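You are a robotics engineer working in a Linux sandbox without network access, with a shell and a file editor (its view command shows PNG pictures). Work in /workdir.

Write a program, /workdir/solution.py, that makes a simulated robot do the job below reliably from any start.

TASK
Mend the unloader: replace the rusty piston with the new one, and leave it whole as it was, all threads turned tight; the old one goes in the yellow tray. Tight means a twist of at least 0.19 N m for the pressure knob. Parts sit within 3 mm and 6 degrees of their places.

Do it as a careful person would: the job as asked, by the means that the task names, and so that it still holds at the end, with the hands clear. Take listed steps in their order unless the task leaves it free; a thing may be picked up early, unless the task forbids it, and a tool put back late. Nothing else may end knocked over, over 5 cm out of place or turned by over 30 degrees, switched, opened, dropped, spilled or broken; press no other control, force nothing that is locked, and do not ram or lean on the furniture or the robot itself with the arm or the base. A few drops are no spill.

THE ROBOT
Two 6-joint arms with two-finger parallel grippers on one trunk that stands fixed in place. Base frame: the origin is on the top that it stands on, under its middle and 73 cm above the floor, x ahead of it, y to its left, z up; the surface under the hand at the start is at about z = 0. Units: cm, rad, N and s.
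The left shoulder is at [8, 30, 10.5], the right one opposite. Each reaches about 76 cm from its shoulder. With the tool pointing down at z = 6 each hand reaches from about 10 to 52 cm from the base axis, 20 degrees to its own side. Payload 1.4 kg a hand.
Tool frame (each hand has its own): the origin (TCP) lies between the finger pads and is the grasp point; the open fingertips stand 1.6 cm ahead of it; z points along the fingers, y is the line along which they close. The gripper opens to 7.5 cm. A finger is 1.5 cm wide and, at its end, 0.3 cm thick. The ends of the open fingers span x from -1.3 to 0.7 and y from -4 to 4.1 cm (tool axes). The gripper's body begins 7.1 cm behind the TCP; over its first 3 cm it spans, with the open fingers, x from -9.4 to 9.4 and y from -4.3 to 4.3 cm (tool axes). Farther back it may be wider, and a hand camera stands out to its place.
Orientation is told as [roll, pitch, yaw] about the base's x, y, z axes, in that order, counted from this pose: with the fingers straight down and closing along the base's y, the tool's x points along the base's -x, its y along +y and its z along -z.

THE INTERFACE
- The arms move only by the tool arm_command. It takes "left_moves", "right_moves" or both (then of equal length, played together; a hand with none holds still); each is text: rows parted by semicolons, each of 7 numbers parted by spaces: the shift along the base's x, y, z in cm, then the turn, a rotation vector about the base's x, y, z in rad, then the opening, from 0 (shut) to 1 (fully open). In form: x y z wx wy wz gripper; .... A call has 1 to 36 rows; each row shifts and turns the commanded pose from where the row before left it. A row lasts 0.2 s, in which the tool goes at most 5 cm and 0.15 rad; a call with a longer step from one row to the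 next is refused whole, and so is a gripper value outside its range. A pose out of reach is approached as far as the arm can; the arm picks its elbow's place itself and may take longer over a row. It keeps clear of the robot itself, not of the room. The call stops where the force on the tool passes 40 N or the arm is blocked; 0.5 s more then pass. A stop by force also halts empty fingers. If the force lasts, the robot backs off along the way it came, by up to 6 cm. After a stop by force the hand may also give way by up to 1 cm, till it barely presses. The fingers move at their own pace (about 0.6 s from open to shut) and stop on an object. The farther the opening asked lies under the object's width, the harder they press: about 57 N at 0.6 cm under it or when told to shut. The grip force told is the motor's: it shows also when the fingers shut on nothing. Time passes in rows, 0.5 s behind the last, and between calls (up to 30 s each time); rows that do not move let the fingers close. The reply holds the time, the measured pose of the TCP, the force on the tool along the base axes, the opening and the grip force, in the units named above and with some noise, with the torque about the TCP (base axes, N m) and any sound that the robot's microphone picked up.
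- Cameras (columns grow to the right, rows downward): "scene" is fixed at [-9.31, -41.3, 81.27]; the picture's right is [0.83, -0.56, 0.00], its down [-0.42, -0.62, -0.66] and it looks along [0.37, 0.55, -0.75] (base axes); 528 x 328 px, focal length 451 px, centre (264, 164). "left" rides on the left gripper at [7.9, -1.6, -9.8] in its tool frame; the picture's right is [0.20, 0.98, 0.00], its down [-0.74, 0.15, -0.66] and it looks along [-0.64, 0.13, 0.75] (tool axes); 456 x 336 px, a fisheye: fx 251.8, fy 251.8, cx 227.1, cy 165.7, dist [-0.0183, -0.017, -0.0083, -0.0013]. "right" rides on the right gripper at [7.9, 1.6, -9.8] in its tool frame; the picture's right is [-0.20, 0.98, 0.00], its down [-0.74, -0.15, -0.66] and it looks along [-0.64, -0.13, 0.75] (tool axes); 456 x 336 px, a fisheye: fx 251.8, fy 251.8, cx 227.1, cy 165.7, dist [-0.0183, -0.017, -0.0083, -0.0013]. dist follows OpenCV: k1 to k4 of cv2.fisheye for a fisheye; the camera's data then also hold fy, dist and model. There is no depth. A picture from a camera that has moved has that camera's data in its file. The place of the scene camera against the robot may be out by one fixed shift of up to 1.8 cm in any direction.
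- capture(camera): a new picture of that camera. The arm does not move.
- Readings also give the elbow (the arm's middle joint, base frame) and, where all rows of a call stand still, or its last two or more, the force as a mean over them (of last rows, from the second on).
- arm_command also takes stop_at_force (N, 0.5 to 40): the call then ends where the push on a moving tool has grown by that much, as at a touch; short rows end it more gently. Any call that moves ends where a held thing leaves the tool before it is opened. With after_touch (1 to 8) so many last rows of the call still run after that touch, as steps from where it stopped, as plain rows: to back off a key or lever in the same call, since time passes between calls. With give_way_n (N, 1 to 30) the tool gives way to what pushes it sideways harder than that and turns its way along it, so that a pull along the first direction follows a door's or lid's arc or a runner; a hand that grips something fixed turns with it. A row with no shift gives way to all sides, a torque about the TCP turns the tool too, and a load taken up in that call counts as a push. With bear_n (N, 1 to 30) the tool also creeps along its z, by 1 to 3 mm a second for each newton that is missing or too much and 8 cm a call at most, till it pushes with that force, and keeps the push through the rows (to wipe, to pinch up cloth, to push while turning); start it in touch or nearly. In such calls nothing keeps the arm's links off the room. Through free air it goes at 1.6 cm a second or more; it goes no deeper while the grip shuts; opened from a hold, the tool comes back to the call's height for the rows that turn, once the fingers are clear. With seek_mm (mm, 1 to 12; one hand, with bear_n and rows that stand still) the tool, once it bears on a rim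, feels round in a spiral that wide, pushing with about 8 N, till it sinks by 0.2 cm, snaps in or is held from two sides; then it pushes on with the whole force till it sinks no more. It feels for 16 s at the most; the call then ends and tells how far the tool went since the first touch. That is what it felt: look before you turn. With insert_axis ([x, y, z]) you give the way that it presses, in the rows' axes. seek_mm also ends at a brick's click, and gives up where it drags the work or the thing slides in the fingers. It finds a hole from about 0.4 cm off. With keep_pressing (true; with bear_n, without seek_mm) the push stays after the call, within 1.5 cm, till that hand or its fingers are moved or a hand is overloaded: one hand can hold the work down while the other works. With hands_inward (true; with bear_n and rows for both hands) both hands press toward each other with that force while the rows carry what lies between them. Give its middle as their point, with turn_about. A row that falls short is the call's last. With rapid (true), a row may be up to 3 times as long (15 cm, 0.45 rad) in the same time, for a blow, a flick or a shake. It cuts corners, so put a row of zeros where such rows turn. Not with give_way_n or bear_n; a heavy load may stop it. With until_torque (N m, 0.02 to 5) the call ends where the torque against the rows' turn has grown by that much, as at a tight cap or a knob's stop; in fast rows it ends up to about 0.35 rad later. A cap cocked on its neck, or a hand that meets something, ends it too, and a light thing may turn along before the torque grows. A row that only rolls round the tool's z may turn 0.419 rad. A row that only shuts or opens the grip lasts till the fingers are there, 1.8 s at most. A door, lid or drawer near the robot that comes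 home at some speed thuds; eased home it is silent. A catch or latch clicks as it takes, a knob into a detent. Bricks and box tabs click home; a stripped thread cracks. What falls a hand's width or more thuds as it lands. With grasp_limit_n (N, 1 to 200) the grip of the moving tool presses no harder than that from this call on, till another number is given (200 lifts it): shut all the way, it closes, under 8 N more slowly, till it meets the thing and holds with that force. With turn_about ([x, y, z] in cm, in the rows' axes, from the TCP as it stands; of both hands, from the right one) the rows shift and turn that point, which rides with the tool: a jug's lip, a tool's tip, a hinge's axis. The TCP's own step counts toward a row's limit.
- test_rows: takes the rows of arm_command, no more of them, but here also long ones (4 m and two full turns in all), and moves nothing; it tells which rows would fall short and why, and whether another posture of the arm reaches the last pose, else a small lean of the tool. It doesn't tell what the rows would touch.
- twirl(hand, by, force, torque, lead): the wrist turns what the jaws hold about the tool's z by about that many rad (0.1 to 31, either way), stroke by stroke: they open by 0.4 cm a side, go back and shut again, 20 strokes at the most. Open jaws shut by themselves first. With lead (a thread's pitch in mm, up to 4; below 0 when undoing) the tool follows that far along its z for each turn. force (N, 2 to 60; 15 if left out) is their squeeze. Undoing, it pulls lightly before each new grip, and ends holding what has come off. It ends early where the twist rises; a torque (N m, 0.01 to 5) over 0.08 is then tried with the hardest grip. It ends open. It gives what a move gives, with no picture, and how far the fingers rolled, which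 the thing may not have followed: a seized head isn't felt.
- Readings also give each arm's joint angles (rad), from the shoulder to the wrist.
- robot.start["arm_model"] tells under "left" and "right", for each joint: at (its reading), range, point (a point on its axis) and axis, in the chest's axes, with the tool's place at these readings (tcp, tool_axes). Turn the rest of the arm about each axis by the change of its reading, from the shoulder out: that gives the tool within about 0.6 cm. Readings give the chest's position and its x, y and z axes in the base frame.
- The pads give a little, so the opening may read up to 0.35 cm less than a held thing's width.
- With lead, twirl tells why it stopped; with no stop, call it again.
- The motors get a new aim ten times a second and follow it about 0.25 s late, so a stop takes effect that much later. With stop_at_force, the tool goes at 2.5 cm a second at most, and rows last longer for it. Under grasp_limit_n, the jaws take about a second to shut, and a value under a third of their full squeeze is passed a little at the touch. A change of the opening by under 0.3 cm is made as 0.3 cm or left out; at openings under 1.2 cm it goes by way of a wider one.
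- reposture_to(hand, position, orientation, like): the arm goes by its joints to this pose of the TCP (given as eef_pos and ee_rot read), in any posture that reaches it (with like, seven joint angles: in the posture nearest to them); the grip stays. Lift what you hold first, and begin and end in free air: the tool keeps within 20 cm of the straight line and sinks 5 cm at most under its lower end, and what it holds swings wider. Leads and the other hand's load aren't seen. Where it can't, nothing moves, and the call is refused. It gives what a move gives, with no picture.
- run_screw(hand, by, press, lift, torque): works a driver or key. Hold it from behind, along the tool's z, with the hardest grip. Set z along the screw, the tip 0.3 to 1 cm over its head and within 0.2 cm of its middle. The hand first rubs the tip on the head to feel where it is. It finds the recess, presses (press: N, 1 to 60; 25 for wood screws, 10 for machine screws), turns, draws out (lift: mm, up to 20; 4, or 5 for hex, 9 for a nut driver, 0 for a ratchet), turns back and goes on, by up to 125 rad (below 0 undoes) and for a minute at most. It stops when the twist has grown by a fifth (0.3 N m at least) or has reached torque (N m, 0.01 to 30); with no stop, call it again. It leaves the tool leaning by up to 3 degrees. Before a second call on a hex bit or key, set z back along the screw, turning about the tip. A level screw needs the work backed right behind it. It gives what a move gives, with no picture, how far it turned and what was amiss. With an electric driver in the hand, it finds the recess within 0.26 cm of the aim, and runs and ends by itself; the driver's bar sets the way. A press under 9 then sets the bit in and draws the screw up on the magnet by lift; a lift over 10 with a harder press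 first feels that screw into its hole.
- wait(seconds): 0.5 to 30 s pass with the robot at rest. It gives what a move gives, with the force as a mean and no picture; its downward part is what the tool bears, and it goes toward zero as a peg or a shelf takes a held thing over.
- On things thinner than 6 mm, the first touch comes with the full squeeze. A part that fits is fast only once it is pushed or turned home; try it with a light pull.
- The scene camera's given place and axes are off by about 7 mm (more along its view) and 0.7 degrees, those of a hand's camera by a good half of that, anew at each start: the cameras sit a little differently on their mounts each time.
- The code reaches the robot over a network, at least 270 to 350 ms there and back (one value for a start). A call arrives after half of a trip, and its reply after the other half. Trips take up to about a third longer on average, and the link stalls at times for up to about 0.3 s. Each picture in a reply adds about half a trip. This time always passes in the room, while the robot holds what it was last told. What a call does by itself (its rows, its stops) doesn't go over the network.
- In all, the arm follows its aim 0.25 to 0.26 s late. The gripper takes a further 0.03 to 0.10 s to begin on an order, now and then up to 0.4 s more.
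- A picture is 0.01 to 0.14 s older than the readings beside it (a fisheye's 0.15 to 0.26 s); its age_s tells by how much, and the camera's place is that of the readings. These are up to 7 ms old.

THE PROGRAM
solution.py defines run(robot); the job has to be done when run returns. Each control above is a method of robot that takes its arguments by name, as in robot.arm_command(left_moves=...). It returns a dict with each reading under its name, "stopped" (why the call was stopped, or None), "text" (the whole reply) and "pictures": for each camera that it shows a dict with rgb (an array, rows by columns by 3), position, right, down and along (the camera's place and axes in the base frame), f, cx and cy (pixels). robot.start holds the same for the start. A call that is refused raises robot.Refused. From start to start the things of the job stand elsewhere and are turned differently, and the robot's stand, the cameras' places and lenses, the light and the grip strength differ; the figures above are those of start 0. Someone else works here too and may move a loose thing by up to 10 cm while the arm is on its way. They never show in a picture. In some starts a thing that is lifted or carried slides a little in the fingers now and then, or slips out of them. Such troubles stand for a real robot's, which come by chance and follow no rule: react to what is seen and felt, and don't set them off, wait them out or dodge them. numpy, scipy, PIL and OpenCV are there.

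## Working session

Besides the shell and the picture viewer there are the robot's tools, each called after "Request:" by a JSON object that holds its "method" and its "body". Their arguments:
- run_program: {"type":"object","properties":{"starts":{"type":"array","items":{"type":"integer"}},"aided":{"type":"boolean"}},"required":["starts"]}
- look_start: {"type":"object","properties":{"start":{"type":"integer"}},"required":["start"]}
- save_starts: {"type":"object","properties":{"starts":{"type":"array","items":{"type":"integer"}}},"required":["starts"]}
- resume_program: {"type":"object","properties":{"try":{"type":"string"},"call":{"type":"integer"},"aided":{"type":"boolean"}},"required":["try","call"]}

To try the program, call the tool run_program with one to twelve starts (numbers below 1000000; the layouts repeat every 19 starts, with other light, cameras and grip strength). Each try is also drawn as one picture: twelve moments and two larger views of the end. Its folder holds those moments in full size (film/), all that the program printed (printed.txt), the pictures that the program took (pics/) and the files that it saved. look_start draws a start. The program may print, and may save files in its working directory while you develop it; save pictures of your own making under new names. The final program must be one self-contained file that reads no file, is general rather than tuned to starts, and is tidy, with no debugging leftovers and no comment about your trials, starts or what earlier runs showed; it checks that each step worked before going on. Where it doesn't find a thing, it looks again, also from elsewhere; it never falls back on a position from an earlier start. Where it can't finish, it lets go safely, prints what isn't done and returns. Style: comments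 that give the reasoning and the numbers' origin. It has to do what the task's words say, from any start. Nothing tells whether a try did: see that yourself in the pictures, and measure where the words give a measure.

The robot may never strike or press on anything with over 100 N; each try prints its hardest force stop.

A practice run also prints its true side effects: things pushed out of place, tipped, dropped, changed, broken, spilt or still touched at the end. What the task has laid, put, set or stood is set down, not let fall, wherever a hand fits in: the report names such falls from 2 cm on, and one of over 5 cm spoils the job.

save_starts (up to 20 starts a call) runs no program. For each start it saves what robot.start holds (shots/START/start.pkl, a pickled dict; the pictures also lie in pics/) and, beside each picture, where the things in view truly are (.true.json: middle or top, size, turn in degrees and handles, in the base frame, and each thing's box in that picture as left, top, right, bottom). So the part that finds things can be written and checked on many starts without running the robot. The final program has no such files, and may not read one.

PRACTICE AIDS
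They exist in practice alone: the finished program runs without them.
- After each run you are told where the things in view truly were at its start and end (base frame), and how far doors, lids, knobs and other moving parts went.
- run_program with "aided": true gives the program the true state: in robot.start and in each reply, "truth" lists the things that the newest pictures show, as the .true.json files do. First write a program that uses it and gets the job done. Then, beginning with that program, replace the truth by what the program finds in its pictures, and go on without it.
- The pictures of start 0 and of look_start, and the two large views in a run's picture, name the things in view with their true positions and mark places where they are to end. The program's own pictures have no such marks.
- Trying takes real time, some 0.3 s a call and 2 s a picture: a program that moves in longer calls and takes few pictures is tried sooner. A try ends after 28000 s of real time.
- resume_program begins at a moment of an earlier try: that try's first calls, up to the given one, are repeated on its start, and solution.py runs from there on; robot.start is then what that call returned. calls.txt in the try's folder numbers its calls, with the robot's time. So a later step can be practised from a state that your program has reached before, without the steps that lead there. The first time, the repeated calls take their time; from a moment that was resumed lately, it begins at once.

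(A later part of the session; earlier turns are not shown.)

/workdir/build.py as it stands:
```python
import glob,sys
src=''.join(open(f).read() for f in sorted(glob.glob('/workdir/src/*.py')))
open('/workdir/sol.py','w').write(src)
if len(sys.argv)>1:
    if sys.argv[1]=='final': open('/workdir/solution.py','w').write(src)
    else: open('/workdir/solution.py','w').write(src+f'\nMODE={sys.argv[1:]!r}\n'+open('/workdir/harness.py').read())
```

```bash
cd /workdir && ls && wc -l src/*.py harness.py build.py
```

```text
__pycache__
build.py
cam.py
dev.py
fing.pkl
fingM.pkl
fit.py
fits.pkl
fits2.pkl
harness.py
kin.py
mont.py
pics
runs
shots
sol.py
solution.py
src
start0
t1.py
t10.py
t11.py
t12.py
t2.py
t3.py
t4.py
t5.py
t6.py
t7.py
t8.py
t9.py
v
  237 src/10_basics.py
  209 src/20_view.py
  140 src/30_find.py
  240 src/40_arm.py
  125 src/50_bench.py
  465 src/60_job.py
   88 harness.py
    6 build.py
 1510 total
```

```bash
cd /workdir && cat src/10_basics.py src/20_view.py
```

```text
"""Replace the rusty piston of the unloader valve and put the valve together again.

From the bottom up the valve is: body, piston, guide, spring, knob (see its leaflet).
Only the knob has a thread; the other parts lie loose under it.

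The joint readings are degrees off and the parts fit within 2 mm, so each arm is
first calibrated on the valve with its own camera. After that every grasp and every
fit is aimed by a close picture, ended by touch and checked before the next step.

Lengths are in cm and angles in rad, in the base frame unless a comment says otherwise.
Sizes of things were measured in calibrated close pictures and by the grip's opening.
"""
from collections import namedtuple
from copy import copy
from dataclasses import dataclass, field

import cv2
import numpy as np
from scipy.optimize import least_squares
from scipy.spatial.transform import Rotation


class Failed(Exception):
    """The job cannot go on."""


class Lost(Exception):
    """A part is not in the fingers, or not where it was thought to be."""


# ---------------------------------------------------------------------------- geometry

X, Y, UP = np.eye(3)
TOOL_DOWN = np.diag([-1.0, 1.0, -1.0])  # the tool's axes at roll = pitch = yaw = 0


def turn(vector):
    """The matrix of a rotation vector."""
    return cv2.Rodrigues(np.asarray(vector, float))[0]


def turn_of(matrix):
    """The rotation vector of a matrix."""
    return cv2.Rodrigues(matrix)[0].ravel()


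def length(vectors):
    return np.linalg.norm(vectors, axis=-1)


def unit(vectors):
    return vectors / (length(vectors)[..., None] + 1e-12)


def at(place, z):
    """The point over or under a place at height z."""
    return np.array([place[0], place[1], z], float)


def apart(a, b):
    """The level distance between places."""
    return length(np.asarray(a)[..., :2] - np.asarray(b)[..., :2])


def heading(angle):
    return np.stack([np.cos(angle), np.sin(angle), np.zeros_like(angle)], -1)


def grid(xs, ys, zs=(0.0,)):
    return np.stack(np.meshgrid(xs, ys, zs, indexing="ij"), -1).reshape(-1, 3).astype(float)


def span(half, step):
    """Evenly spaced values from -half to half."""
    return np.linspace(-half, half, 2 * round(half / step) + 1)


@dataclass
class Solid:
    """A stack of cylinders, each (radius, from, to) along an axis that starts at the foot."""

    sections: tuple
    foot: np.ndarray
    axis: np.ndarray

    def _split(self, vectors):
        along = vectors @ self.axis
        return along, vectors - along[..., None] * self.axis

    def distance(self, points):
        """How far each point lies outside (below 0: inside)."""
        along, across = self._split(points - self.foot)
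        gaps = []
        for radius, low, high in self.sections:
            out = np.stack([length(across) - radius, np.maximum(low - along, along - high)], -1)
            gaps.append(length(np.maximum(out, 0)) + np.minimum(out.max(-1), 0))
        return np.min(gaps, 0)

    def crosses(self, eye, points, margin=0.0, beyond=False):
        """Which sight lines meet the solid before their point (with beyond: anywhere)."""
        eye_along, eye_across = self._split(eye - self.foot)
        along, across = self._split(points - eye)
        along = np.where(abs(along) < 1e-9, 1e-9, along)
        nearest = -(across @ eye_across) / (length(across) ** 2 + 1e-12)
        met = np.zeros(along.shape, bool)
        for radius, low, high in self.sections:
            a, b = (low - margin - eye_along) / along, (high + margin - eye_along) / along
            first = np.maximum(np.minimum(a, b), 0)
            last = np.minimum(np.maximum(a, b), np.inf if beyond else 1)
            gap = length(eye_across + np.clip(nearest, first, last)[..., None] * across)
            met |= (first < last) & (gap < radius + margin)
        return met

    def skin(self):
        """Points on the rims, enough to keep the solid clear of other things."""
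        side = unit(np.cross(self.axis, X if abs(self.axis[0]) < 0.7 else Y))
        ring = heading(np.arange(12) * np.pi / 6) @ [side, np.cross(self.axis, side), self.axis]
        return np.vstack([self.foot + end * self.axis + radius * ring
                          for radius, *ends in self.sections for end in ends])


# -------------------------------------------------------------------------- the things

# Picture layers. A thing is higher in its layer than what lies round it. STEEL is the
# brightness with either sign, since polished steel mirrors whatever is near.
BRIGHT, DARK, RED, BLUE, YELLOW, GREEN, STEEL = range(7)


@dataclass(eq=False)
class Part:
    name: str
    sections: tuple  # cylinders (radius, from, to), counted from the foot
    layer: int  # the layer that its outline shows in
    marks: tuple  # circles on its top face: (radius, height, layer)
    width: float  # what the grip reads on it
    hold: float  # height of the TCP over the foot in a grasp
    seat: float  # height of the foot when it sits in the valve
    entry: float  # height of the foot where the tightest fit begins
    clear: float  # height of the foot from which it is free to move sideways
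    place: str = "valve"  # or "bench", "hand", "tray"
    solid: Solid = field(default=None)  # where it is, if known and not in a hand

    @property
    def height(self):
        return self.sections[-1][2]

    def placed(self, foot, axis=UP):
        return Solid(self.sections, np.asarray(foot, float), np.asarray(axis, float))


PISTON = ((0.9, 0.0, 1.0), (0.575, 1.0, 4.4))
DISC_RADIUS, DISC_HEIGHT = 1.107, 5.95  # the red disc on the knob, over the knob's foot
NECK_TOP = 5.6
KNOB_SEAT = 4.4  # the knob's foot when it is screwed home
THREAD_TRAVEL, THREAD_PITCH = 0.6, 0.15  # so four turns take it off


def make_parts():
    """Knob, spring, guide, rusty piston and new piston.

    The fingertips stand 1.6 cm ahead of the TCP. The holds keep them 0.25 cm over the
    valve's neck (piston, guide), over the guide (spring) and 0.9 cm over the foot (knob).
    """
    piston = dict(sections=PISTON, marks=(), width=1.1, hold=4.45,
                  seat=3.0, entry=NECK_TOP, clear=NECK_TOP)
    return (
        Part("knob", ((2.2, 0.0, 6.0),), DARK, ((DISC_RADIUS, DISC_HEIGHT, RED),), width=4.4,
             hold=2.5, seat=KNOB_SEAT + THREAD_TRAVEL, entry=NECK_TOP, clear=9.7),
        Part("spring", ((1.3, 0.0, 3.2),), BLUE, (), width=2.55,
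             hold=2.3, seat=6.5, entry=6.9, clear=7.4),
        Part("guide", ((0.95, 0.0, 0.8), (1.5, 0.8, 1.7), (0.85, 1.7, 2.1)), BRIGHT,
             ((0.65, 2.1, DARK),), width=2.88, hold=2.65, seat=4.8, entry=7.4, clear=7.4),
        Part("rusty piston", layer=DARK, **piston),
        Part("new piston", layer=STEEL, place="bench", **piston),
    )


PLATE_HALF, PLATE_TOP = (3.215, 5.617), 0.3
WASHER_AT, WASHER_RADIUS = (2.2, 4.5, 0.515), 0.576
TRAY_HALF, TRAY_FLOOR, TRAY_RIM = (5.0, 6.5), 0.4, 2.2


@dataclass
class Valve:
    """The valve's body, bolted to the bench. Its ports lie along its own y."""

    foot: np.ndarray
    yaw: float

    @property
    def axes(self):
        return turn(self.yaw * UP)

    def solids(self):
        ports = Solid(((1.35, -4.8, 4.8),), at(self.foot, 2.0), self.axes[:, 1])
        return [ports, Solid(((2.75, 0.6, 3.7), (2.1, 3.7, 4.4), (1.7, 4.4, NECK_TOP)), self.foot, UP)]


# ---------------------------------------------------------------------------- the hand

FULL_OPENING = 7.5
FINGERTIP = 1.6
# A finger's outline as its own camera sees it, in tool axes, with y counted from its pad:
# down the outer front edge, round the tip and back along the pad's rear edge.
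FINGER_OUTLINE = np.array([
    [0.79, 2.14, -4.9], [0.8, 1.35, -3.0], [0.77, 0.66, -1.29], [0.74, 0.46, 0.0],
    [0.7, 0.21, 1.52], [0.56, -0.01, 1.59], [-0.43, -0.03, 1.54], [-1.76, -0.03, 0.0],
    [-3.05, 0.05, -1.5], [-4.37, 0.14, -3.0]])


def finger_section(z):
    """The rear edge (tool x) and the thickness of a finger, which is a wedge, at tool z."""
    rear = -0.45 - 0.86 * (FINGERTIP - z)
    return rear, np.interp(z, FINGER_OUTLINE[:5, 2], FINGER_OUTLINE[:5, 1])


def inside_hand(points, opening, margin):
    """Which points, in tool axes, lie within the fingers or the gripper's body."""
    x, y, z = np.moveaxis(points, -1, 0)
    rear, thickness = finger_section(z)
    out = abs(y) - opening / 2
    finger = ((z < FINGERTIP + margin) & (rear - margin < x) & (x < 0.8 + margin)
              & (-margin < out) & (out < thickness + margin))
    return finger | ((z < -5.0) & (x < 1.5) & (abs(y) < 7.0))


def hand_points(opening):
    """Points on the hand's skin in tool axes; the body's box is that of the robot's data."""
    points = []
    for z in np.arange(FINGERTIP, -7.0, -0.85):
        rear, thickness = finger_section(z)
        pads = opening / 2 + np.array([0.0, thickness])
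        points.append(grid(np.linspace(rear, 0.8, 2 + int(-rear)), np.r_[pads, -pads], [z]))
    points.append(grid(span(9.4, 1.2), span(4.3, 1.1), [-7.1]))
    points.append(grid([-9.4, 0.0, 9.4], [-4.3, 4.3], [-10.0, -13.0]))
    points.append(grid([-9.4, 0.0], [-4.3, 4.3], [-17.0, -21.0]))
    return np.vstack(points)


# ---------------------------------------------------------------------------- pictures

# Points along edges, the direction out of the thing at each, and the layer to look in.
Outline = namedtuple("Outline", "points outward layers")
# The shift and turn that bring an outline onto its edges, the share of its points that
# found one, and the information matrix of the six numbers.
Fit = namedtuple("Fit", "shift turn share information")


def outline_of(points, outward, layer):
    return Outline(points, np.broadcast_to(outward, points.shape), np.full(len(points), layer))


def joined(outlines):
    return Outline(*map(np.concatenate, zip(*outlines)))


def kept(outline, keep):
    return Outline(*(column[keep] for column in outline))


def picture_axes(picture):
    columns = np.array([picture["right"], picture["down"], picture["along"]]).T
    return Rotation.from_matrix(columns).as_matrix()


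class View:
    """A picture and the camera that took it; a hand's camera also knows its mount and grip."""

    def __init__(self, picture, mount=None, opening=None):
        self.rgb = np.asarray(picture["rgb"], np.float32)
        self.size = np.array(self.rgb.shape[1::-1])
        self.focal = np.array([picture["f"], picture.get("fy", picture["f"])])
        self.centre = np.array([picture["cx"], picture["cy"]])
        self.dist = picture["dist"] if picture.get("model") == "fisheye" else None
        self.eye, self.axes = np.array(picture["position"], float), picture_axes(picture)
        self.mount, self.opening = mount, opening
        self.set_colours(np.median(self.rgb, (0, 1)))

    def set_colours(self, grey):
        """Make the layers, in units of the bench's grey, which takes out light and cast."""
        red, green, blue = np.moveaxis(cv2.GaussianBlur(self.rgb, (0, 0), 0.6) / (grey + 1), -1, 0)
        bright = (red + green + blue) / 3
        self.layers = np.array([bright, -bright, red - (green + blue) / 2, blue - (red + green) / 2,
                                (red + green) / 2 - blue, green - (red + blue) / 2, bright], np.float32)

    def _lens(self, angle):
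        return 1 + sum(k * angle ** (2 * n + 2) for n, k in enumerate(self.dist))

    def project(self, points):
        local = (points - self.eye) @ self.axes
        if self.dist is None:
            scale = 1 / np.maximum(local[..., 2], 1e-6)
        else:
            radius = length(local[..., :2]) + 1e-12
            angle = np.minimum(np.arctan2(radius, local[..., 2]), 1.3)  # the lens ends sooner
            scale = angle * self._lens(angle) / radius
        return self.centre + self.focal * local[..., :2] * scale[..., None]

    def rays(self, pixels):
        flat = (pixels - self.centre) / self.focal
        angle = radius = length(flat)[..., None]
        if self.dist is None:
            angle = np.arctan(radius)
        else:
            for _ in range(8):
                angle = radius / self._lens(np.minimum(angle, 1.3))
        return np.concatenate([unit(flat) * np.sin(angle), np.cos(angle)], -1) @ self.axes.T

    def on_level(self, pixels, z):
        """Where the pixels' rays meet the level plane at height z."""
        rays = self.rays(pixels)
        return self.eye + rays * (z - self.eye[2]) / np.minimum(rays[..., 2:], -1e-6)

    def sample(self, layers, pixels):
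        """Layer values at an array of pixels with two leading axes."""
        u, v = np.moveaxis(np.clip(pixels, 1, self.size - 2), -1, 0)
        stack = self.layers.reshape(-1, self.size[0])
        return cv2.remap(stack, np.float32(u), np.float32(v + layers * self.size[1]), cv2.INTER_CUBIC)

    def value(self, layer, points):
        """A layer's values where a list of points shows."""
        pixels = self.project(points).reshape(-1, 2)
        padded = np.resize(pixels, (len(pixels) // 1000 + 1, 1000, 2))
        return self.sample(layer, padded).ravel()[:len(pixels)].reshape(points.shape[:-1])

    def sees(self, points, solids=(), margin=0.15):
        """Which points are in the picture and hidden by neither the hand nor the solids."""
        pixels = self.project(points)
        seen = ((pixels > 3) & (pixels < self.size - 4)).all(-1)
        if self.dist is not None:
            seen &= length(pixels - self.centre) < 0.49 * self.size[0]  # the fisheye's circle
        if self.mount is not None:
            eye, axes = self.mount
            lines = (points[seen] - self.eye) @ self.axes @ axes.T
            # The hand lies between 5 and 15 cm from its camera.
            steps = np.minimum(np.arange(5.0, 15.1, 0.4), length(lines)[:, None] - 2 * margin)
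            along = eye + unit(lines)[:, None] * steps[..., None]
            seen[seen] = ~inside_hand(along, self.opening, margin).any(1)
        for solid in solids:
            seen &= ~solid.crosses(self.eye, points, margin)
        return seen

    def edges(self, outline):
        """An outline's pixels and their outward normals in the picture."""
        pixels = self.project(outline.points)
        rays = unit(outline.points - self.eye)
        return pixels, unit(self.project(outline.points + 0.01 * np.cross(
            rays, np.cross(outline.outward, rays))) - pixels)


def squared_to_sight(points, tangents, outward, eye):
    """The direction out of an edge that is square both to the edge and to the sight line."""
    normals = unit(np.cross(tangents, points - eye))
    return normals * np.where((normals * outward).sum(-1) < 0, -1, 1)[:, None]


def circle_outline(centre, axis, radius, layer, eye, count):
    side = unit(np.cross(axis, centre - eye) + 1e-6 * X)
    spokes = heading((np.arange(count) + 0.5) * 2 * np.pi / count) @ [side, np.cross(axis, side), axis]
    points = centre + radius * spokes
    return outline_of(points, squared_to_sight(points, np.cross(axis, spokes), spokes, eye), layer)


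def contrast(view, outline, pixels, normals, gap):
    """For each row of pixels, how well it parts the inside from the outside, from -1 to 1.

    Each point counts up to a step of 0.2 greys, so that a few strong edges cannot win.
    """
    steps = (view.sample(outline.layers, pixels - gap * normals)
             - view.sample(outline.layers, pixels + gap * normals))
    return np.clip(steps / 0.2, -1, 1).mean(1)


def strongest_edges(view, layers, pixels, normals, reach):
    """Offset along its normal (pixels) and strength of the best edge near each pixel."""
    offsets = span(reach + 1, 0.5)
    line = pixels[:, None] + offsets[:, None] * normals[:, None]
    aside = normals[:, None, ::-1] * [1, -1]
    profile = np.mean([view.sample(layers[:, None], line + k * aside) for k in (-1, 0, 1)], 0)
    fall = profile[:, :-2] - profile[:, 2:]
    fall = np.where(layers[:, None] == STEEL, abs(fall), fall)
    best = 1 + np.argmax(fall[:, 1:-1] * np.exp(-0.5 * (offsets[2:-2] / reach) ** 2), 1)
    before, peak, after = (fall[np.arange(len(best)), best + k] for k in (-1, 0, 1))
    fraction = 0.5 * (before - after) / np.minimum(before - 2 * peak + after, -1e-9)
    return offsets[best + 1] + 0.5 * np.clip(fraction, -1, 1), peak


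def fit_outline(view, outline, pivot, sigma, axes=np.eye(3), reaches=(5, 3, 2, 2)):
    """Move an outline rigidly onto the picture's edges.

    sigma is the doubt in its shift along and its turn about the given axes through the pivot.
    """
    prior = np.diag(1 / np.square(sigma))
    move, information = np.zeros(6), np.zeros((6, 6))
    if len(outline.points) < 10:
        return Fit(move[:3], np.eye(3), 0.0, information)

    def moved():
        spin = turn(axes @ move[3:])
        points = (outline.points - pivot) @ spin.T + pivot + axes @ move[:3]
        return Outline(points, outline.outward @ spin.T, outline.layers)

    for reach in reaches:
        pixels, normals = view.edges(moved())
        offsets, strength = strongest_edges(view, outline.layers, pixels, normals, reach)
        targets = pixels + offsets[:, None] * normals
        # Grain alone makes falls of about 0.015 greys a pixel; from 0.07 on an edge is sure.
        trust = np.clip((strength - 0.015) / 0.055, 0, 1)
        for _ in range(4):
            points = moved().points
            misses = [((view.project(points + nudge) - targets) * normals).sum(1)
                      for nudge in np.vstack([np.zeros(3), 1e-3 * np.eye(3)])]
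            miss, slopes = misses[0], (np.array(misses[1:]) - misses[0]).T / 1e-3
            jacobian = np.hstack([slopes @ axes, np.cross(points - pivot, slopes) @ axes])
            # Neighbouring points share their errors, so each counts as good to 0.6 pixel only.
            weights = trust / (1 + (4 * miss / reach) ** 2) / 0.6 ** 2
            information = jacobian.T @ (jacobian * weights[:, None])
            move -= np.linalg.solve(information + prior, jacobian.T @ (weights * miss) + prior @ move)
    share = np.mean((abs(miss) < 0.8) & (trust > 0.1))
    return Fit(axes @ move[:3], turn(axes @ move[3:]), share, information)


def shifted_onto_edges(view, outline, shifts, gap):
    """The outline at the best of the given shifts, and that shift."""
    pixels = view.project(outline.points + shifts[:, None])
    shift = shifts[np.argmax(contrast(view, outline, pixels, view.edges(outline)[1], gap))]
    return outline._replace(points=outline.points + shift), shift


def measure_mount(view, nominal):
    """The camera's true place and axes in the tool frame, from its view of the open fingers."""
    view.eye, view.axes = nominal
    share = (np.arange(7) + 0.5)[:, None, None] / 7
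    runs = np.diff(FINGER_OUTLINE, axis=0)
    points = (FINGER_OUTLINE[:-1] + share * runs).reshape(-1, 3) + view.opening / 2 * Y
    fingers = []
    for side in (1, -1):
        corners, tangents = points * [1, side, 1], np.tile(runs, (7, 1)) * [1, side, 1]
        fingers.append(outline_of(corners, side * unit(np.cross(corners - view.eye, tangents)), DARK))
    # The mount is off by about 4 mm and 0.4 degrees, by the robot's data.
    shifts = grid(span(0.96, 0.12), span(0.7, 0.1), span(0.96, 0.12))
    outline, shift = shifted_onto_edges(view, joined(fingers), shifts, 2.5)
    fit = fit_outline(view, outline, view.eye + shift, [0.4] * 3 + [0.005] * 3, reaches=(4, 3, 2, 2))
    if fit.share < 0.6:
        return None
    return view.eye - fit.turn.T @ (shift + fit.shift), fit.turn.T @ view.axes
```

```bash
cd /workdir && cat src/30_find.py src/40_arm.py
```

```text
# ------------------------------------------------------------------------ finding things

DISC_TOP = KNOB_SEAT + DISC_HEIGHT


def plate_outline(valve, eye):
    """The dark foot plate's edge and its four bright washers."""
    outlines = []
    for across, along in ((0, 1), (1, 0)):
        for side in (1, -1):
            outward = side * valve.axes[:, across]
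            # The far edge shows by its top, the near one by its bottom.
            z = PLATE_TOP if (eye - valve.foot) @ outward < PLATE_HALF[across] else 0.0
            points = (at(valve.foot, z) + PLATE_HALF[across] * outward
                      + span(PLATE_HALF[along] - 0.3, 0.36)[:, None] * valve.axes[:, along])
            outlines.append(outline_of(
                points, squared_to_sight(points, valve.axes[:, along], outward, eye), DARK))
    for corner in grid([1, -1], [1, -1], [1]):
        centre = valve.foot + valve.axes @ (corner * WASHER_AT)
        outlines.append(circle_outline(centre, UP, WASHER_RADIUS, BRIGHT, eye, 8))
    return joined(outlines)


def visible(view, outline, solids):
    return kept(outline, view.sees(outline.points, solids))


def red_discs(view):
    """Places of red spots that are as large as the disc of a screwed-on knob would be there."""
    red = view.layers[RED] > 0.55 * view.layers[BRIGHT] + 0.2
    _, _, stats, centres = cv2.connectedComponentsWithStats(red.astype(np.uint8))
    discs = []
    for area, centre in zip(stats[1:, cv2.CC_STAT_AREA], centres[1:]):
        top = view.on_level(centre, DISC_TOP)
        rim = view.project(top + DISC_RADIUS * heading(np.arange(16) * np.pi / 8))
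        if area > 15 and 0.55 < area / (cv2.contourArea(np.float32(rim)) + 1) < 1.9:
            discs.append(top)
    return discs


def find_valve(view, knob):
    """The valve with its knob on, anywhere within the arms' reach, or None.

    The leaflet shows printed valves too, but those have white paper round their plates.
    """
    best, best_score = None, 0.3
    for top in red_discs(view):
        if not (8 < top[0] < 50 and abs(top[1]) < 30):
            continue
        for yaw in span(np.pi / 2, 0.05):
            valve = Valve(at(top, 0.0), yaw)
            outline = visible(view, plate_outline(valve, view.eye),
                              valve.solids() + [knob.placed(at(top, KNOB_SEAT))])
            outline = kept(outline, outline.layers == DARK)
            if len(outline.points) < 25:
                continue
            pixels, normals = view.edges(outline)
            rows = view.project(outline.points + grid(span(0.6, 0.3), span(0.6, 0.3))[:, None])
            round_it = view.value(BRIGHT, outline.points + 1.2 * outline.outward)
            score = contrast(view, outline, rows, normals, 1.5).max() - 2 * np.mean(round_it > 1.4)
            if score > best_score:
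                best, best_score = valve, score
    return best


def move_camera(view, pivot, shift, spin):
    """Move the camera so that a thing that seemed shifted and turned about a pivot no longer does."""
    view.eye = pivot + spin.T @ (view.eye - pivot - shift)
    view.axes = spin.T @ view.axes


def anchor_on_knob(view, valve, solids):
    """Correct a camera that is still some cm and degrees off. True if the disc was seen."""
    top = at(valve.foot, DISC_TOP)
    discs = [disc for disc in red_discs(view) if apart(disc, top) < 6]
    if not discs:
        return False
    move_camera(view, top, min(discs, key=lambda disc: apart(disc, top)) - top, np.eye(3))
    outline = visible(view, plate_outline(valve, view.eye), solids)
    if len(outline.points) < 30:
        return False
    # The robot's data allow 6 degrees (0.1 rad); the valve's yaw is only rough so far.
    spins = np.array([turn(vector) for vector in grid(span(0.12, 0.015), span(0.12, 0.015), span(0.16, 0.02))])
    rows = view.project((outline.points - top) @ spins.transpose(0, 2, 1) + top)
    scores = contrast(view, outline, rows, view.edges(outline)[1], 2.0)
    move_camera(view, top, np.zeros(3), spins[np.argmax(scores)])
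    return True


def sight_valve(view, valve, solids, sigma, with_disc=False):
    """Correct the view's camera on the valve. Gives the last fit's information, or None."""
    pivot = at(valve.foot, NECK_TOP)
    outline = visible(view, plate_outline(valve, view.eye), solids)
    if len(outline.points) < 30:
        return None
    if with_disc:
        disc = circle_outline(at(valve.foot, DISC_TOP), UP, DISC_RADIUS, RED, view.eye, 36)
        outline = joined([outline, visible(view, disc, ())])
    fit = fit_outline(view, outline, pivot, np.repeat(sigma, 3), reaches=(5, 4, 3, 2, 2))
    if fit.share < 0.65:
        return None
    move_camera(view, pivot, fit.shift, fit.turn)
    return fit.information


def part_outline(part, solid, eye, step=0.22):
    """The silhouette of a part, and the marks on its top if that faces the camera."""
    across = np.cross(solid.axis, np.cross(eye - solid.foot, solid.axis))
    facing = unit(across)
    outlines = []
    for radius, low, high in solid.sections:
        for end in (low, high):
            rim = circle_outline(solid.foot + end * solid.axis, solid.axis, radius, part.layer,
                                 eye, 2 * round(np.pi * radius / step))
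            # Out of the cylinder is away from its middle, also where a rim is seen edge-on.
            away = rim.points - solid.foot - (low + high) / 2 * solid.axis
            outlines.append(rim._replace(outward=rim.outward * np.sign((rim.outward * away).sum(1))[:, None]))
        cosine = min(radius / length(across), 1.0)
        for side in (1, -1):
            spoke = cosine * facing + side * np.sqrt(1 - cosine ** 2) * np.cross(solid.axis, facing)
            heights = np.arange(low + step / 2, high, step)[:, None]
            outlines.append(outline_of(solid.foot + heights * solid.axis + radius * spoke, spoke, part.layer))
    outline = joined(outlines)
    outlines = [kept(outline, ~solid.crosses(eye, outline.points + 0.04 * outline.outward, beyond=True))]
    for radius, height, layer in part.marks:
        centre = solid.foot + height * solid.axis
        if unit(eye - centre) @ solid.axis > 0.3:
            outlines.append(circle_outline(centre, solid.axis, radius, layer, eye, 2 * round(np.pi * radius / step)))
    return joined(outlines)


def fit_part(view, part, solid, sigma, axes=np.eye(3), solids=(), reaches=(4, 3, 2, 2)):
    """The part moved onto its edges in the picture, and the share of them that fit."""
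    middle = solid.foot + part.height / 2 * solid.axis
    fit = fit_outline(view, visible(view, part_outline(part, solid, view.eye), solids),
                      middle, sigma, axes, reaches)
    axis = fit.turn @ solid.axis
    return part.placed(middle + fit.shift - part.height / 2 * axis, axis), fit.share


# ----------------------------------------------------------------------------- the arms

# Where the hand's tip is (the TCP, or the foot of the part that it holds), how far the
# hand is turned from pointing away from its shoulder, and its tilt as a rotation vector.
Pose = namedtuple("Pose", "point spin tilt", defaults=[np.zeros(3)])
# A camera pose that the valve gave, how well it is known, and the joint angles read with it.
Sighting = namedtuple("Sighting", "eye axes whitening angles")


class Arm:
    """One arm: its model, the model's calibration, and its moves in true coordinates."""

    def __init__(self, robot, side):
        self.robot, self.side = robot, side
        model = robot.start["arm_model"][side]
        chest = np.array(robot.start["chest position"])
        self.joints = [n for n, (low, high) in enumerate(model["range"]) if high > low]
        self.home, self.limits, points, axes = (
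            np.array(model[key], float)[self.joints] for key in ("at", "range", "point", "axis"))
        self.pivots, self.hinges = points + chest, unit(axes)
        self.home_tool = (model["tcp"] + chest,
                          Rotation.from_matrix(np.transpose(model["tool_axes"])).as_matrix())
        self.base = self.pivots[0]

        self.offsets, self.shift = np.zeros(6), np.zeros(3)  # the errors of the readings
        self.sightings = []
        self.load = None  # the Solid in the fingers, in tool axes
        self.take_readings(robot.start)
        self.aim = self.read  # the commanded pose, in the readings' terms
        self.trim = np.zeros(6)  # how far it has to lie off the wanted pose, for sag and friction
        self.grip = self.opening

        picture, (position, axes) = robot.start["pictures"][side], self.read
        self.told_mount = ((picture["position"] - position) @ axes, axes.T @ picture_axes(picture))
        self.mount = self.told_mount

    # --- model

    def forward(self, angles):
        """The tool's position and axes at these joint angles, and the Jacobian."""
        spin, shift, hinges, pivots = np.eye(3), np.zeros(3), [], []
        for hinge, pivot, angle in zip(self.hinges, self.pivots, angles - self.home):
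            hinges.append(spin @ hinge)
            pivots.append(spin @ pivot + shift)
            spin = spin @ turn(hinge * angle)
            shift = pivots[-1] - spin @ pivot
        position = spin @ self.home_tool[0] + shift
        jacobian = np.hstack([np.cross(hinges, position - pivots), hinges]).T
        return position, spin @ self.home_tool[1], jacobian

    def inverse(self, position, axes):
        """The joint angles for a tool pose, and whether they reach it."""
        angles = self.home.copy()
        for joint, angle in ((0, self.bearing(position)), (5, self.spin_of(position, axes))):
            angles[joint] += angle * np.sign(self.hinges[joint][2])
        for _ in range(25):
            now, now_axes, jacobian = self.forward(angles)
            error = np.r_[position - now, turn_of(axes @ now_axes.T)]
            if length(error[:3]) < 1e-3 and length(error[3:]) < 1e-4:
                return angles, True
            step = np.linalg.lstsq(jacobian, error, rcond=None)[0]
            angles += step * min(1, 0.5 / abs(step).max())
        return angles, False

    def bearing(self, point):
        return np.arctan2(point[1] - self.base[1], point[0] - self.base[0])

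    def spin_of(self, point, axes):
        ahead = -axes[:, 0] + np.cross(axes[:, 1], UP)
        return (np.arctan2(ahead[1], ahead[0]) - self.bearing(point) + np.pi) % (2 * np.pi) - np.pi

    def tool(self):
        """The tool's true position and axes."""
        position, axes, _ = self.forward(self.inverse(*self.read)[0] + self.offsets)
        return position + self.shift, axes

    def as_read(self, position, axes):
        """What the readings show when the tool truly is at this pose."""
        return self.forward(self.inverse(position - self.shift, axes)[0] - self.offsets)[:2]

    def calibrate(self, valve):
        """Find the joint offsets and the shift that explain all sightings of the valve."""
        pivot = at(valve.foot, NECK_TOP)
        # The wrist's joints carry the error of several degrees that the robot's data tell of.
        # The first joint also takes up the error in the valve's yaw.
        sigma = np.r_[np.radians([3.0, 0.5, 0.5, 4.0, 2.5, 2.5]), 4.0, 4.0, 4.0]

        def misses(scaled):
            errors, rows = scaled * sigma, [scaled]
            for sighting in self.sightings:
                position, axes, _ = self.forward(sighting.angles + errors[:6])
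                spin = axes @ self.mount[1] @ sighting.axes.T
                seems = position + errors[6:] + axes @ self.mount[0] + spin @ (pivot - sighting.eye)
                rows.append(sighting.whitening @ np.r_[seems - pivot, turn_of(spin)])
            return np.concatenate(rows)

        result = least_squares(misses, np.r_[self.offsets, self.shift] / sigma, loss="soft_l1", f_scale=2.0)
        self.offsets, self.shift = np.split(result.x * sigma, [6])

    def note_sighting(self, view, information):
        # Play in the joints leaves about 0.6 mm and 0.15 degrees that no offset explains.
        spread = np.linalg.inv(information + 1e-3 * np.eye(6)) + np.diag(np.repeat([0.06, 0.003], 3) ** 2)
        whitening = np.linalg.cholesky(np.linalg.inv(spread)).T
        self.sightings.append(Sighting(view.eye, view.axes, whitening, self.inverse(*self.read)[0]))

    # --- poses of the tip

    def _tip(self):
        """The tip in tool axes, and the pitch that makes a held part count as upright."""
        if self.load is None:
            return np.zeros(3), np.eye(3)
        return self.load.foot, turn(np.arctan2(-self.load.axis[0], -self.load.axis[2]) * Y)

    def tool_at(self, pose):
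        tip, pitch = self._tip()
        axes = turn(pose.tilt) @ turn((self.bearing(pose.point) + pose.spin) * UP) @ TOOL_DOWN @ pitch.T
        return pose.point - axes @ tip, axes

    def pose(self):
        (position, axes), (tip, pitch) = self.tool(), self._tip()
        point, axes = position + axes @ tip, axes @ pitch
        tilt = unit(np.cross(axes[:, 2], UP)) * np.arccos(np.clip(-axes[2, 2], -1, 1))
        return Pose(point, self.spin_of(point, turn(-tilt) @ axes), tilt)

    def slack(self, pose):
        """How far the joints stay from their limits at a pose (below 0: out of reach)."""
        position, axes = self.tool_at(pose)
        angles, reached = self.inverse(position - self.shift, axes)
        angles -= self.offsets
        return min((angles - self.limits[:, 0]).min(), (self.limits[:, 1] - angles).min()) if reached else -0.15

    def leaned(self, pose, most):
        """The pose with the outward lean that it needs to be reached, or None beyond the most.

        The wrist cannot point the fingers straight down high above the bench or far out.
        """
        lean = 0.0
        while lean <= most:
            tried = pose._replace(tilt=pose.tilt + lean * np.cross(heading(self.bearing(pose.point)), UP))
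            lacking = 0.035 - self.slack(tried)
            if lacking <= 0:
                return tried
            lean += np.clip(0.7 * lacking, 0.008, 0.1)
        return None

    def path(self, start, end, step=2.5, lean=0.8, angle=0.13):
        """Poses, one for each row, along a straight line; None if one is out of reach."""
        swing = end.spin + self.bearing(end.point) - start.spin - self.bearing(start.point)
        count = int(np.ceil(max(length(end.point - start.point) / step, 1,
                                np.hypot(swing, length(end.tilt - start.tilt)) / angle)))
        poses = []
        for share in np.arange(1, count + 1) / count:
            poses.append(self.leaned(Pose(*(a + share * (b - a) for a, b in zip(start, end))), lean))
            if poses[-1] is None:
                return None
        return poses

    def skin(self, pose, opening=None):
        """Points on the hand and on what it holds, at a pose."""
        points = hand_points(self.opening if opening is None else opening)
        if self.load is not None:
            points = np.vstack([points, self.load.skin()])
        position, axes = self.tool_at(pose)
        return position + points @ axes.T

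    def held(self):
        """The Solid in the fingers, in the base frame."""
        position, axes = self.tool()
        return Solid(self.load.sections, position + axes @ self.load.foot, axes @ self.load.axis)

    # --- commands

    def take_readings(self, reply):
        def reading(name):
            return np.array(reply[f"{self.side}_{name}"], float)

        self.read = reading("eef_pos"), Rotation.from_euler("xyz", reading("ee_rot")).as_matrix() @ TOOL_DOWN
        self.opening, self.twist = float(reading("opening")), reading("wrist_torque")[2]

    def send(self, rows, **options):
        """Play rows of shifts and turns. False if they were stopped or fell short."""
        for first in range(0, len(rows), 36):
            text = ";".join(" ".join(f"{number:.5f}" for number in [*row, self.grip / FULL_OPENING])
                            for row in rows[first:first + 36])
            reply = self.robot.arm_command(**{f"{self.side}_moves": text}, **options)
            self.take_readings(reply)
            whole = not reply["stopped"] and "out of reach" not in reply["text"]
            if not whole:
                self.aim = self.read  # the robot has done the same
            if self.load is not None and self.opening < 0.5:
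                self.load = None
                raise Lost("it slipped out of the fingers")
            if not whole:
                return False
        return True

    def follow(self, poses, rest=0, **options):
        """Move through the poses, a row for each, then stand for some rows."""
        rows, longest = [], np.array([4.5, 0.4 if options.get("rapid") else 0.145])
        for pose in poses:
            position, axes = self.as_read(*self.tool_at(pose))
            aim = position + self.trim[:3], turn(self.trim[3:]) @ axes
            step = np.r_[aim[0] - self.aim[0], turn_of(aim[1] @ self.aim[1].T)]
            count = 1 + int(max(length(step.reshape(2, 3)) / longest))
            rows += [step / count] * count
            self.aim = aim
        return self.send(rows + [np.zeros(6)] * rest, **options)

    def error(self, pose):
        """The shift and the turn that the hand lacks to a pose."""
        now, (position, axes) = self.tool(), self.tool_at(pose)
        return np.r_[position - now[0], turn_of(axes @ now[1].T)]

    def settle(self, pose, within, tries=5):
        """Trim the command until the tip is so near the pose; sticking joints need some tries."""
        for _ in range(tries):
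            miss = self.pose().point - pose.point
            error = self.error(pose)
            if length(miss[:2]) < within and abs(miss[2]) < 1.3 * within and length(error[3:]) < 0.015:
                return
            self.trim = np.clip(self.trim + error, *np.outer([-1, 1], np.repeat([1.5, 0.06], 3)))
            self.follow([pose])

        self.grip = min(opening, FULL_OPENING)
        self.send([np.zeros(6)])

    def look(self):
        picture = self.robot.capture(camera=self.side)["pictures"][self.side]
        # A picture tells the tool's latest pose through the camera's place.
        axes = picture_axes(picture) @ self.told_mount[1].T
        self.read = picture["position"] - axes @ self.told_mount[0], axes
        return self.placed(View(picture, self.mount, self.opening), self.tool())

    def placed(self, view, tool):
        view.mount = self.mount
        view.eye, view.axes = tool[0] + tool[1] @ self.mount[0], tool[1] @ self.mount[1]
        return view
```

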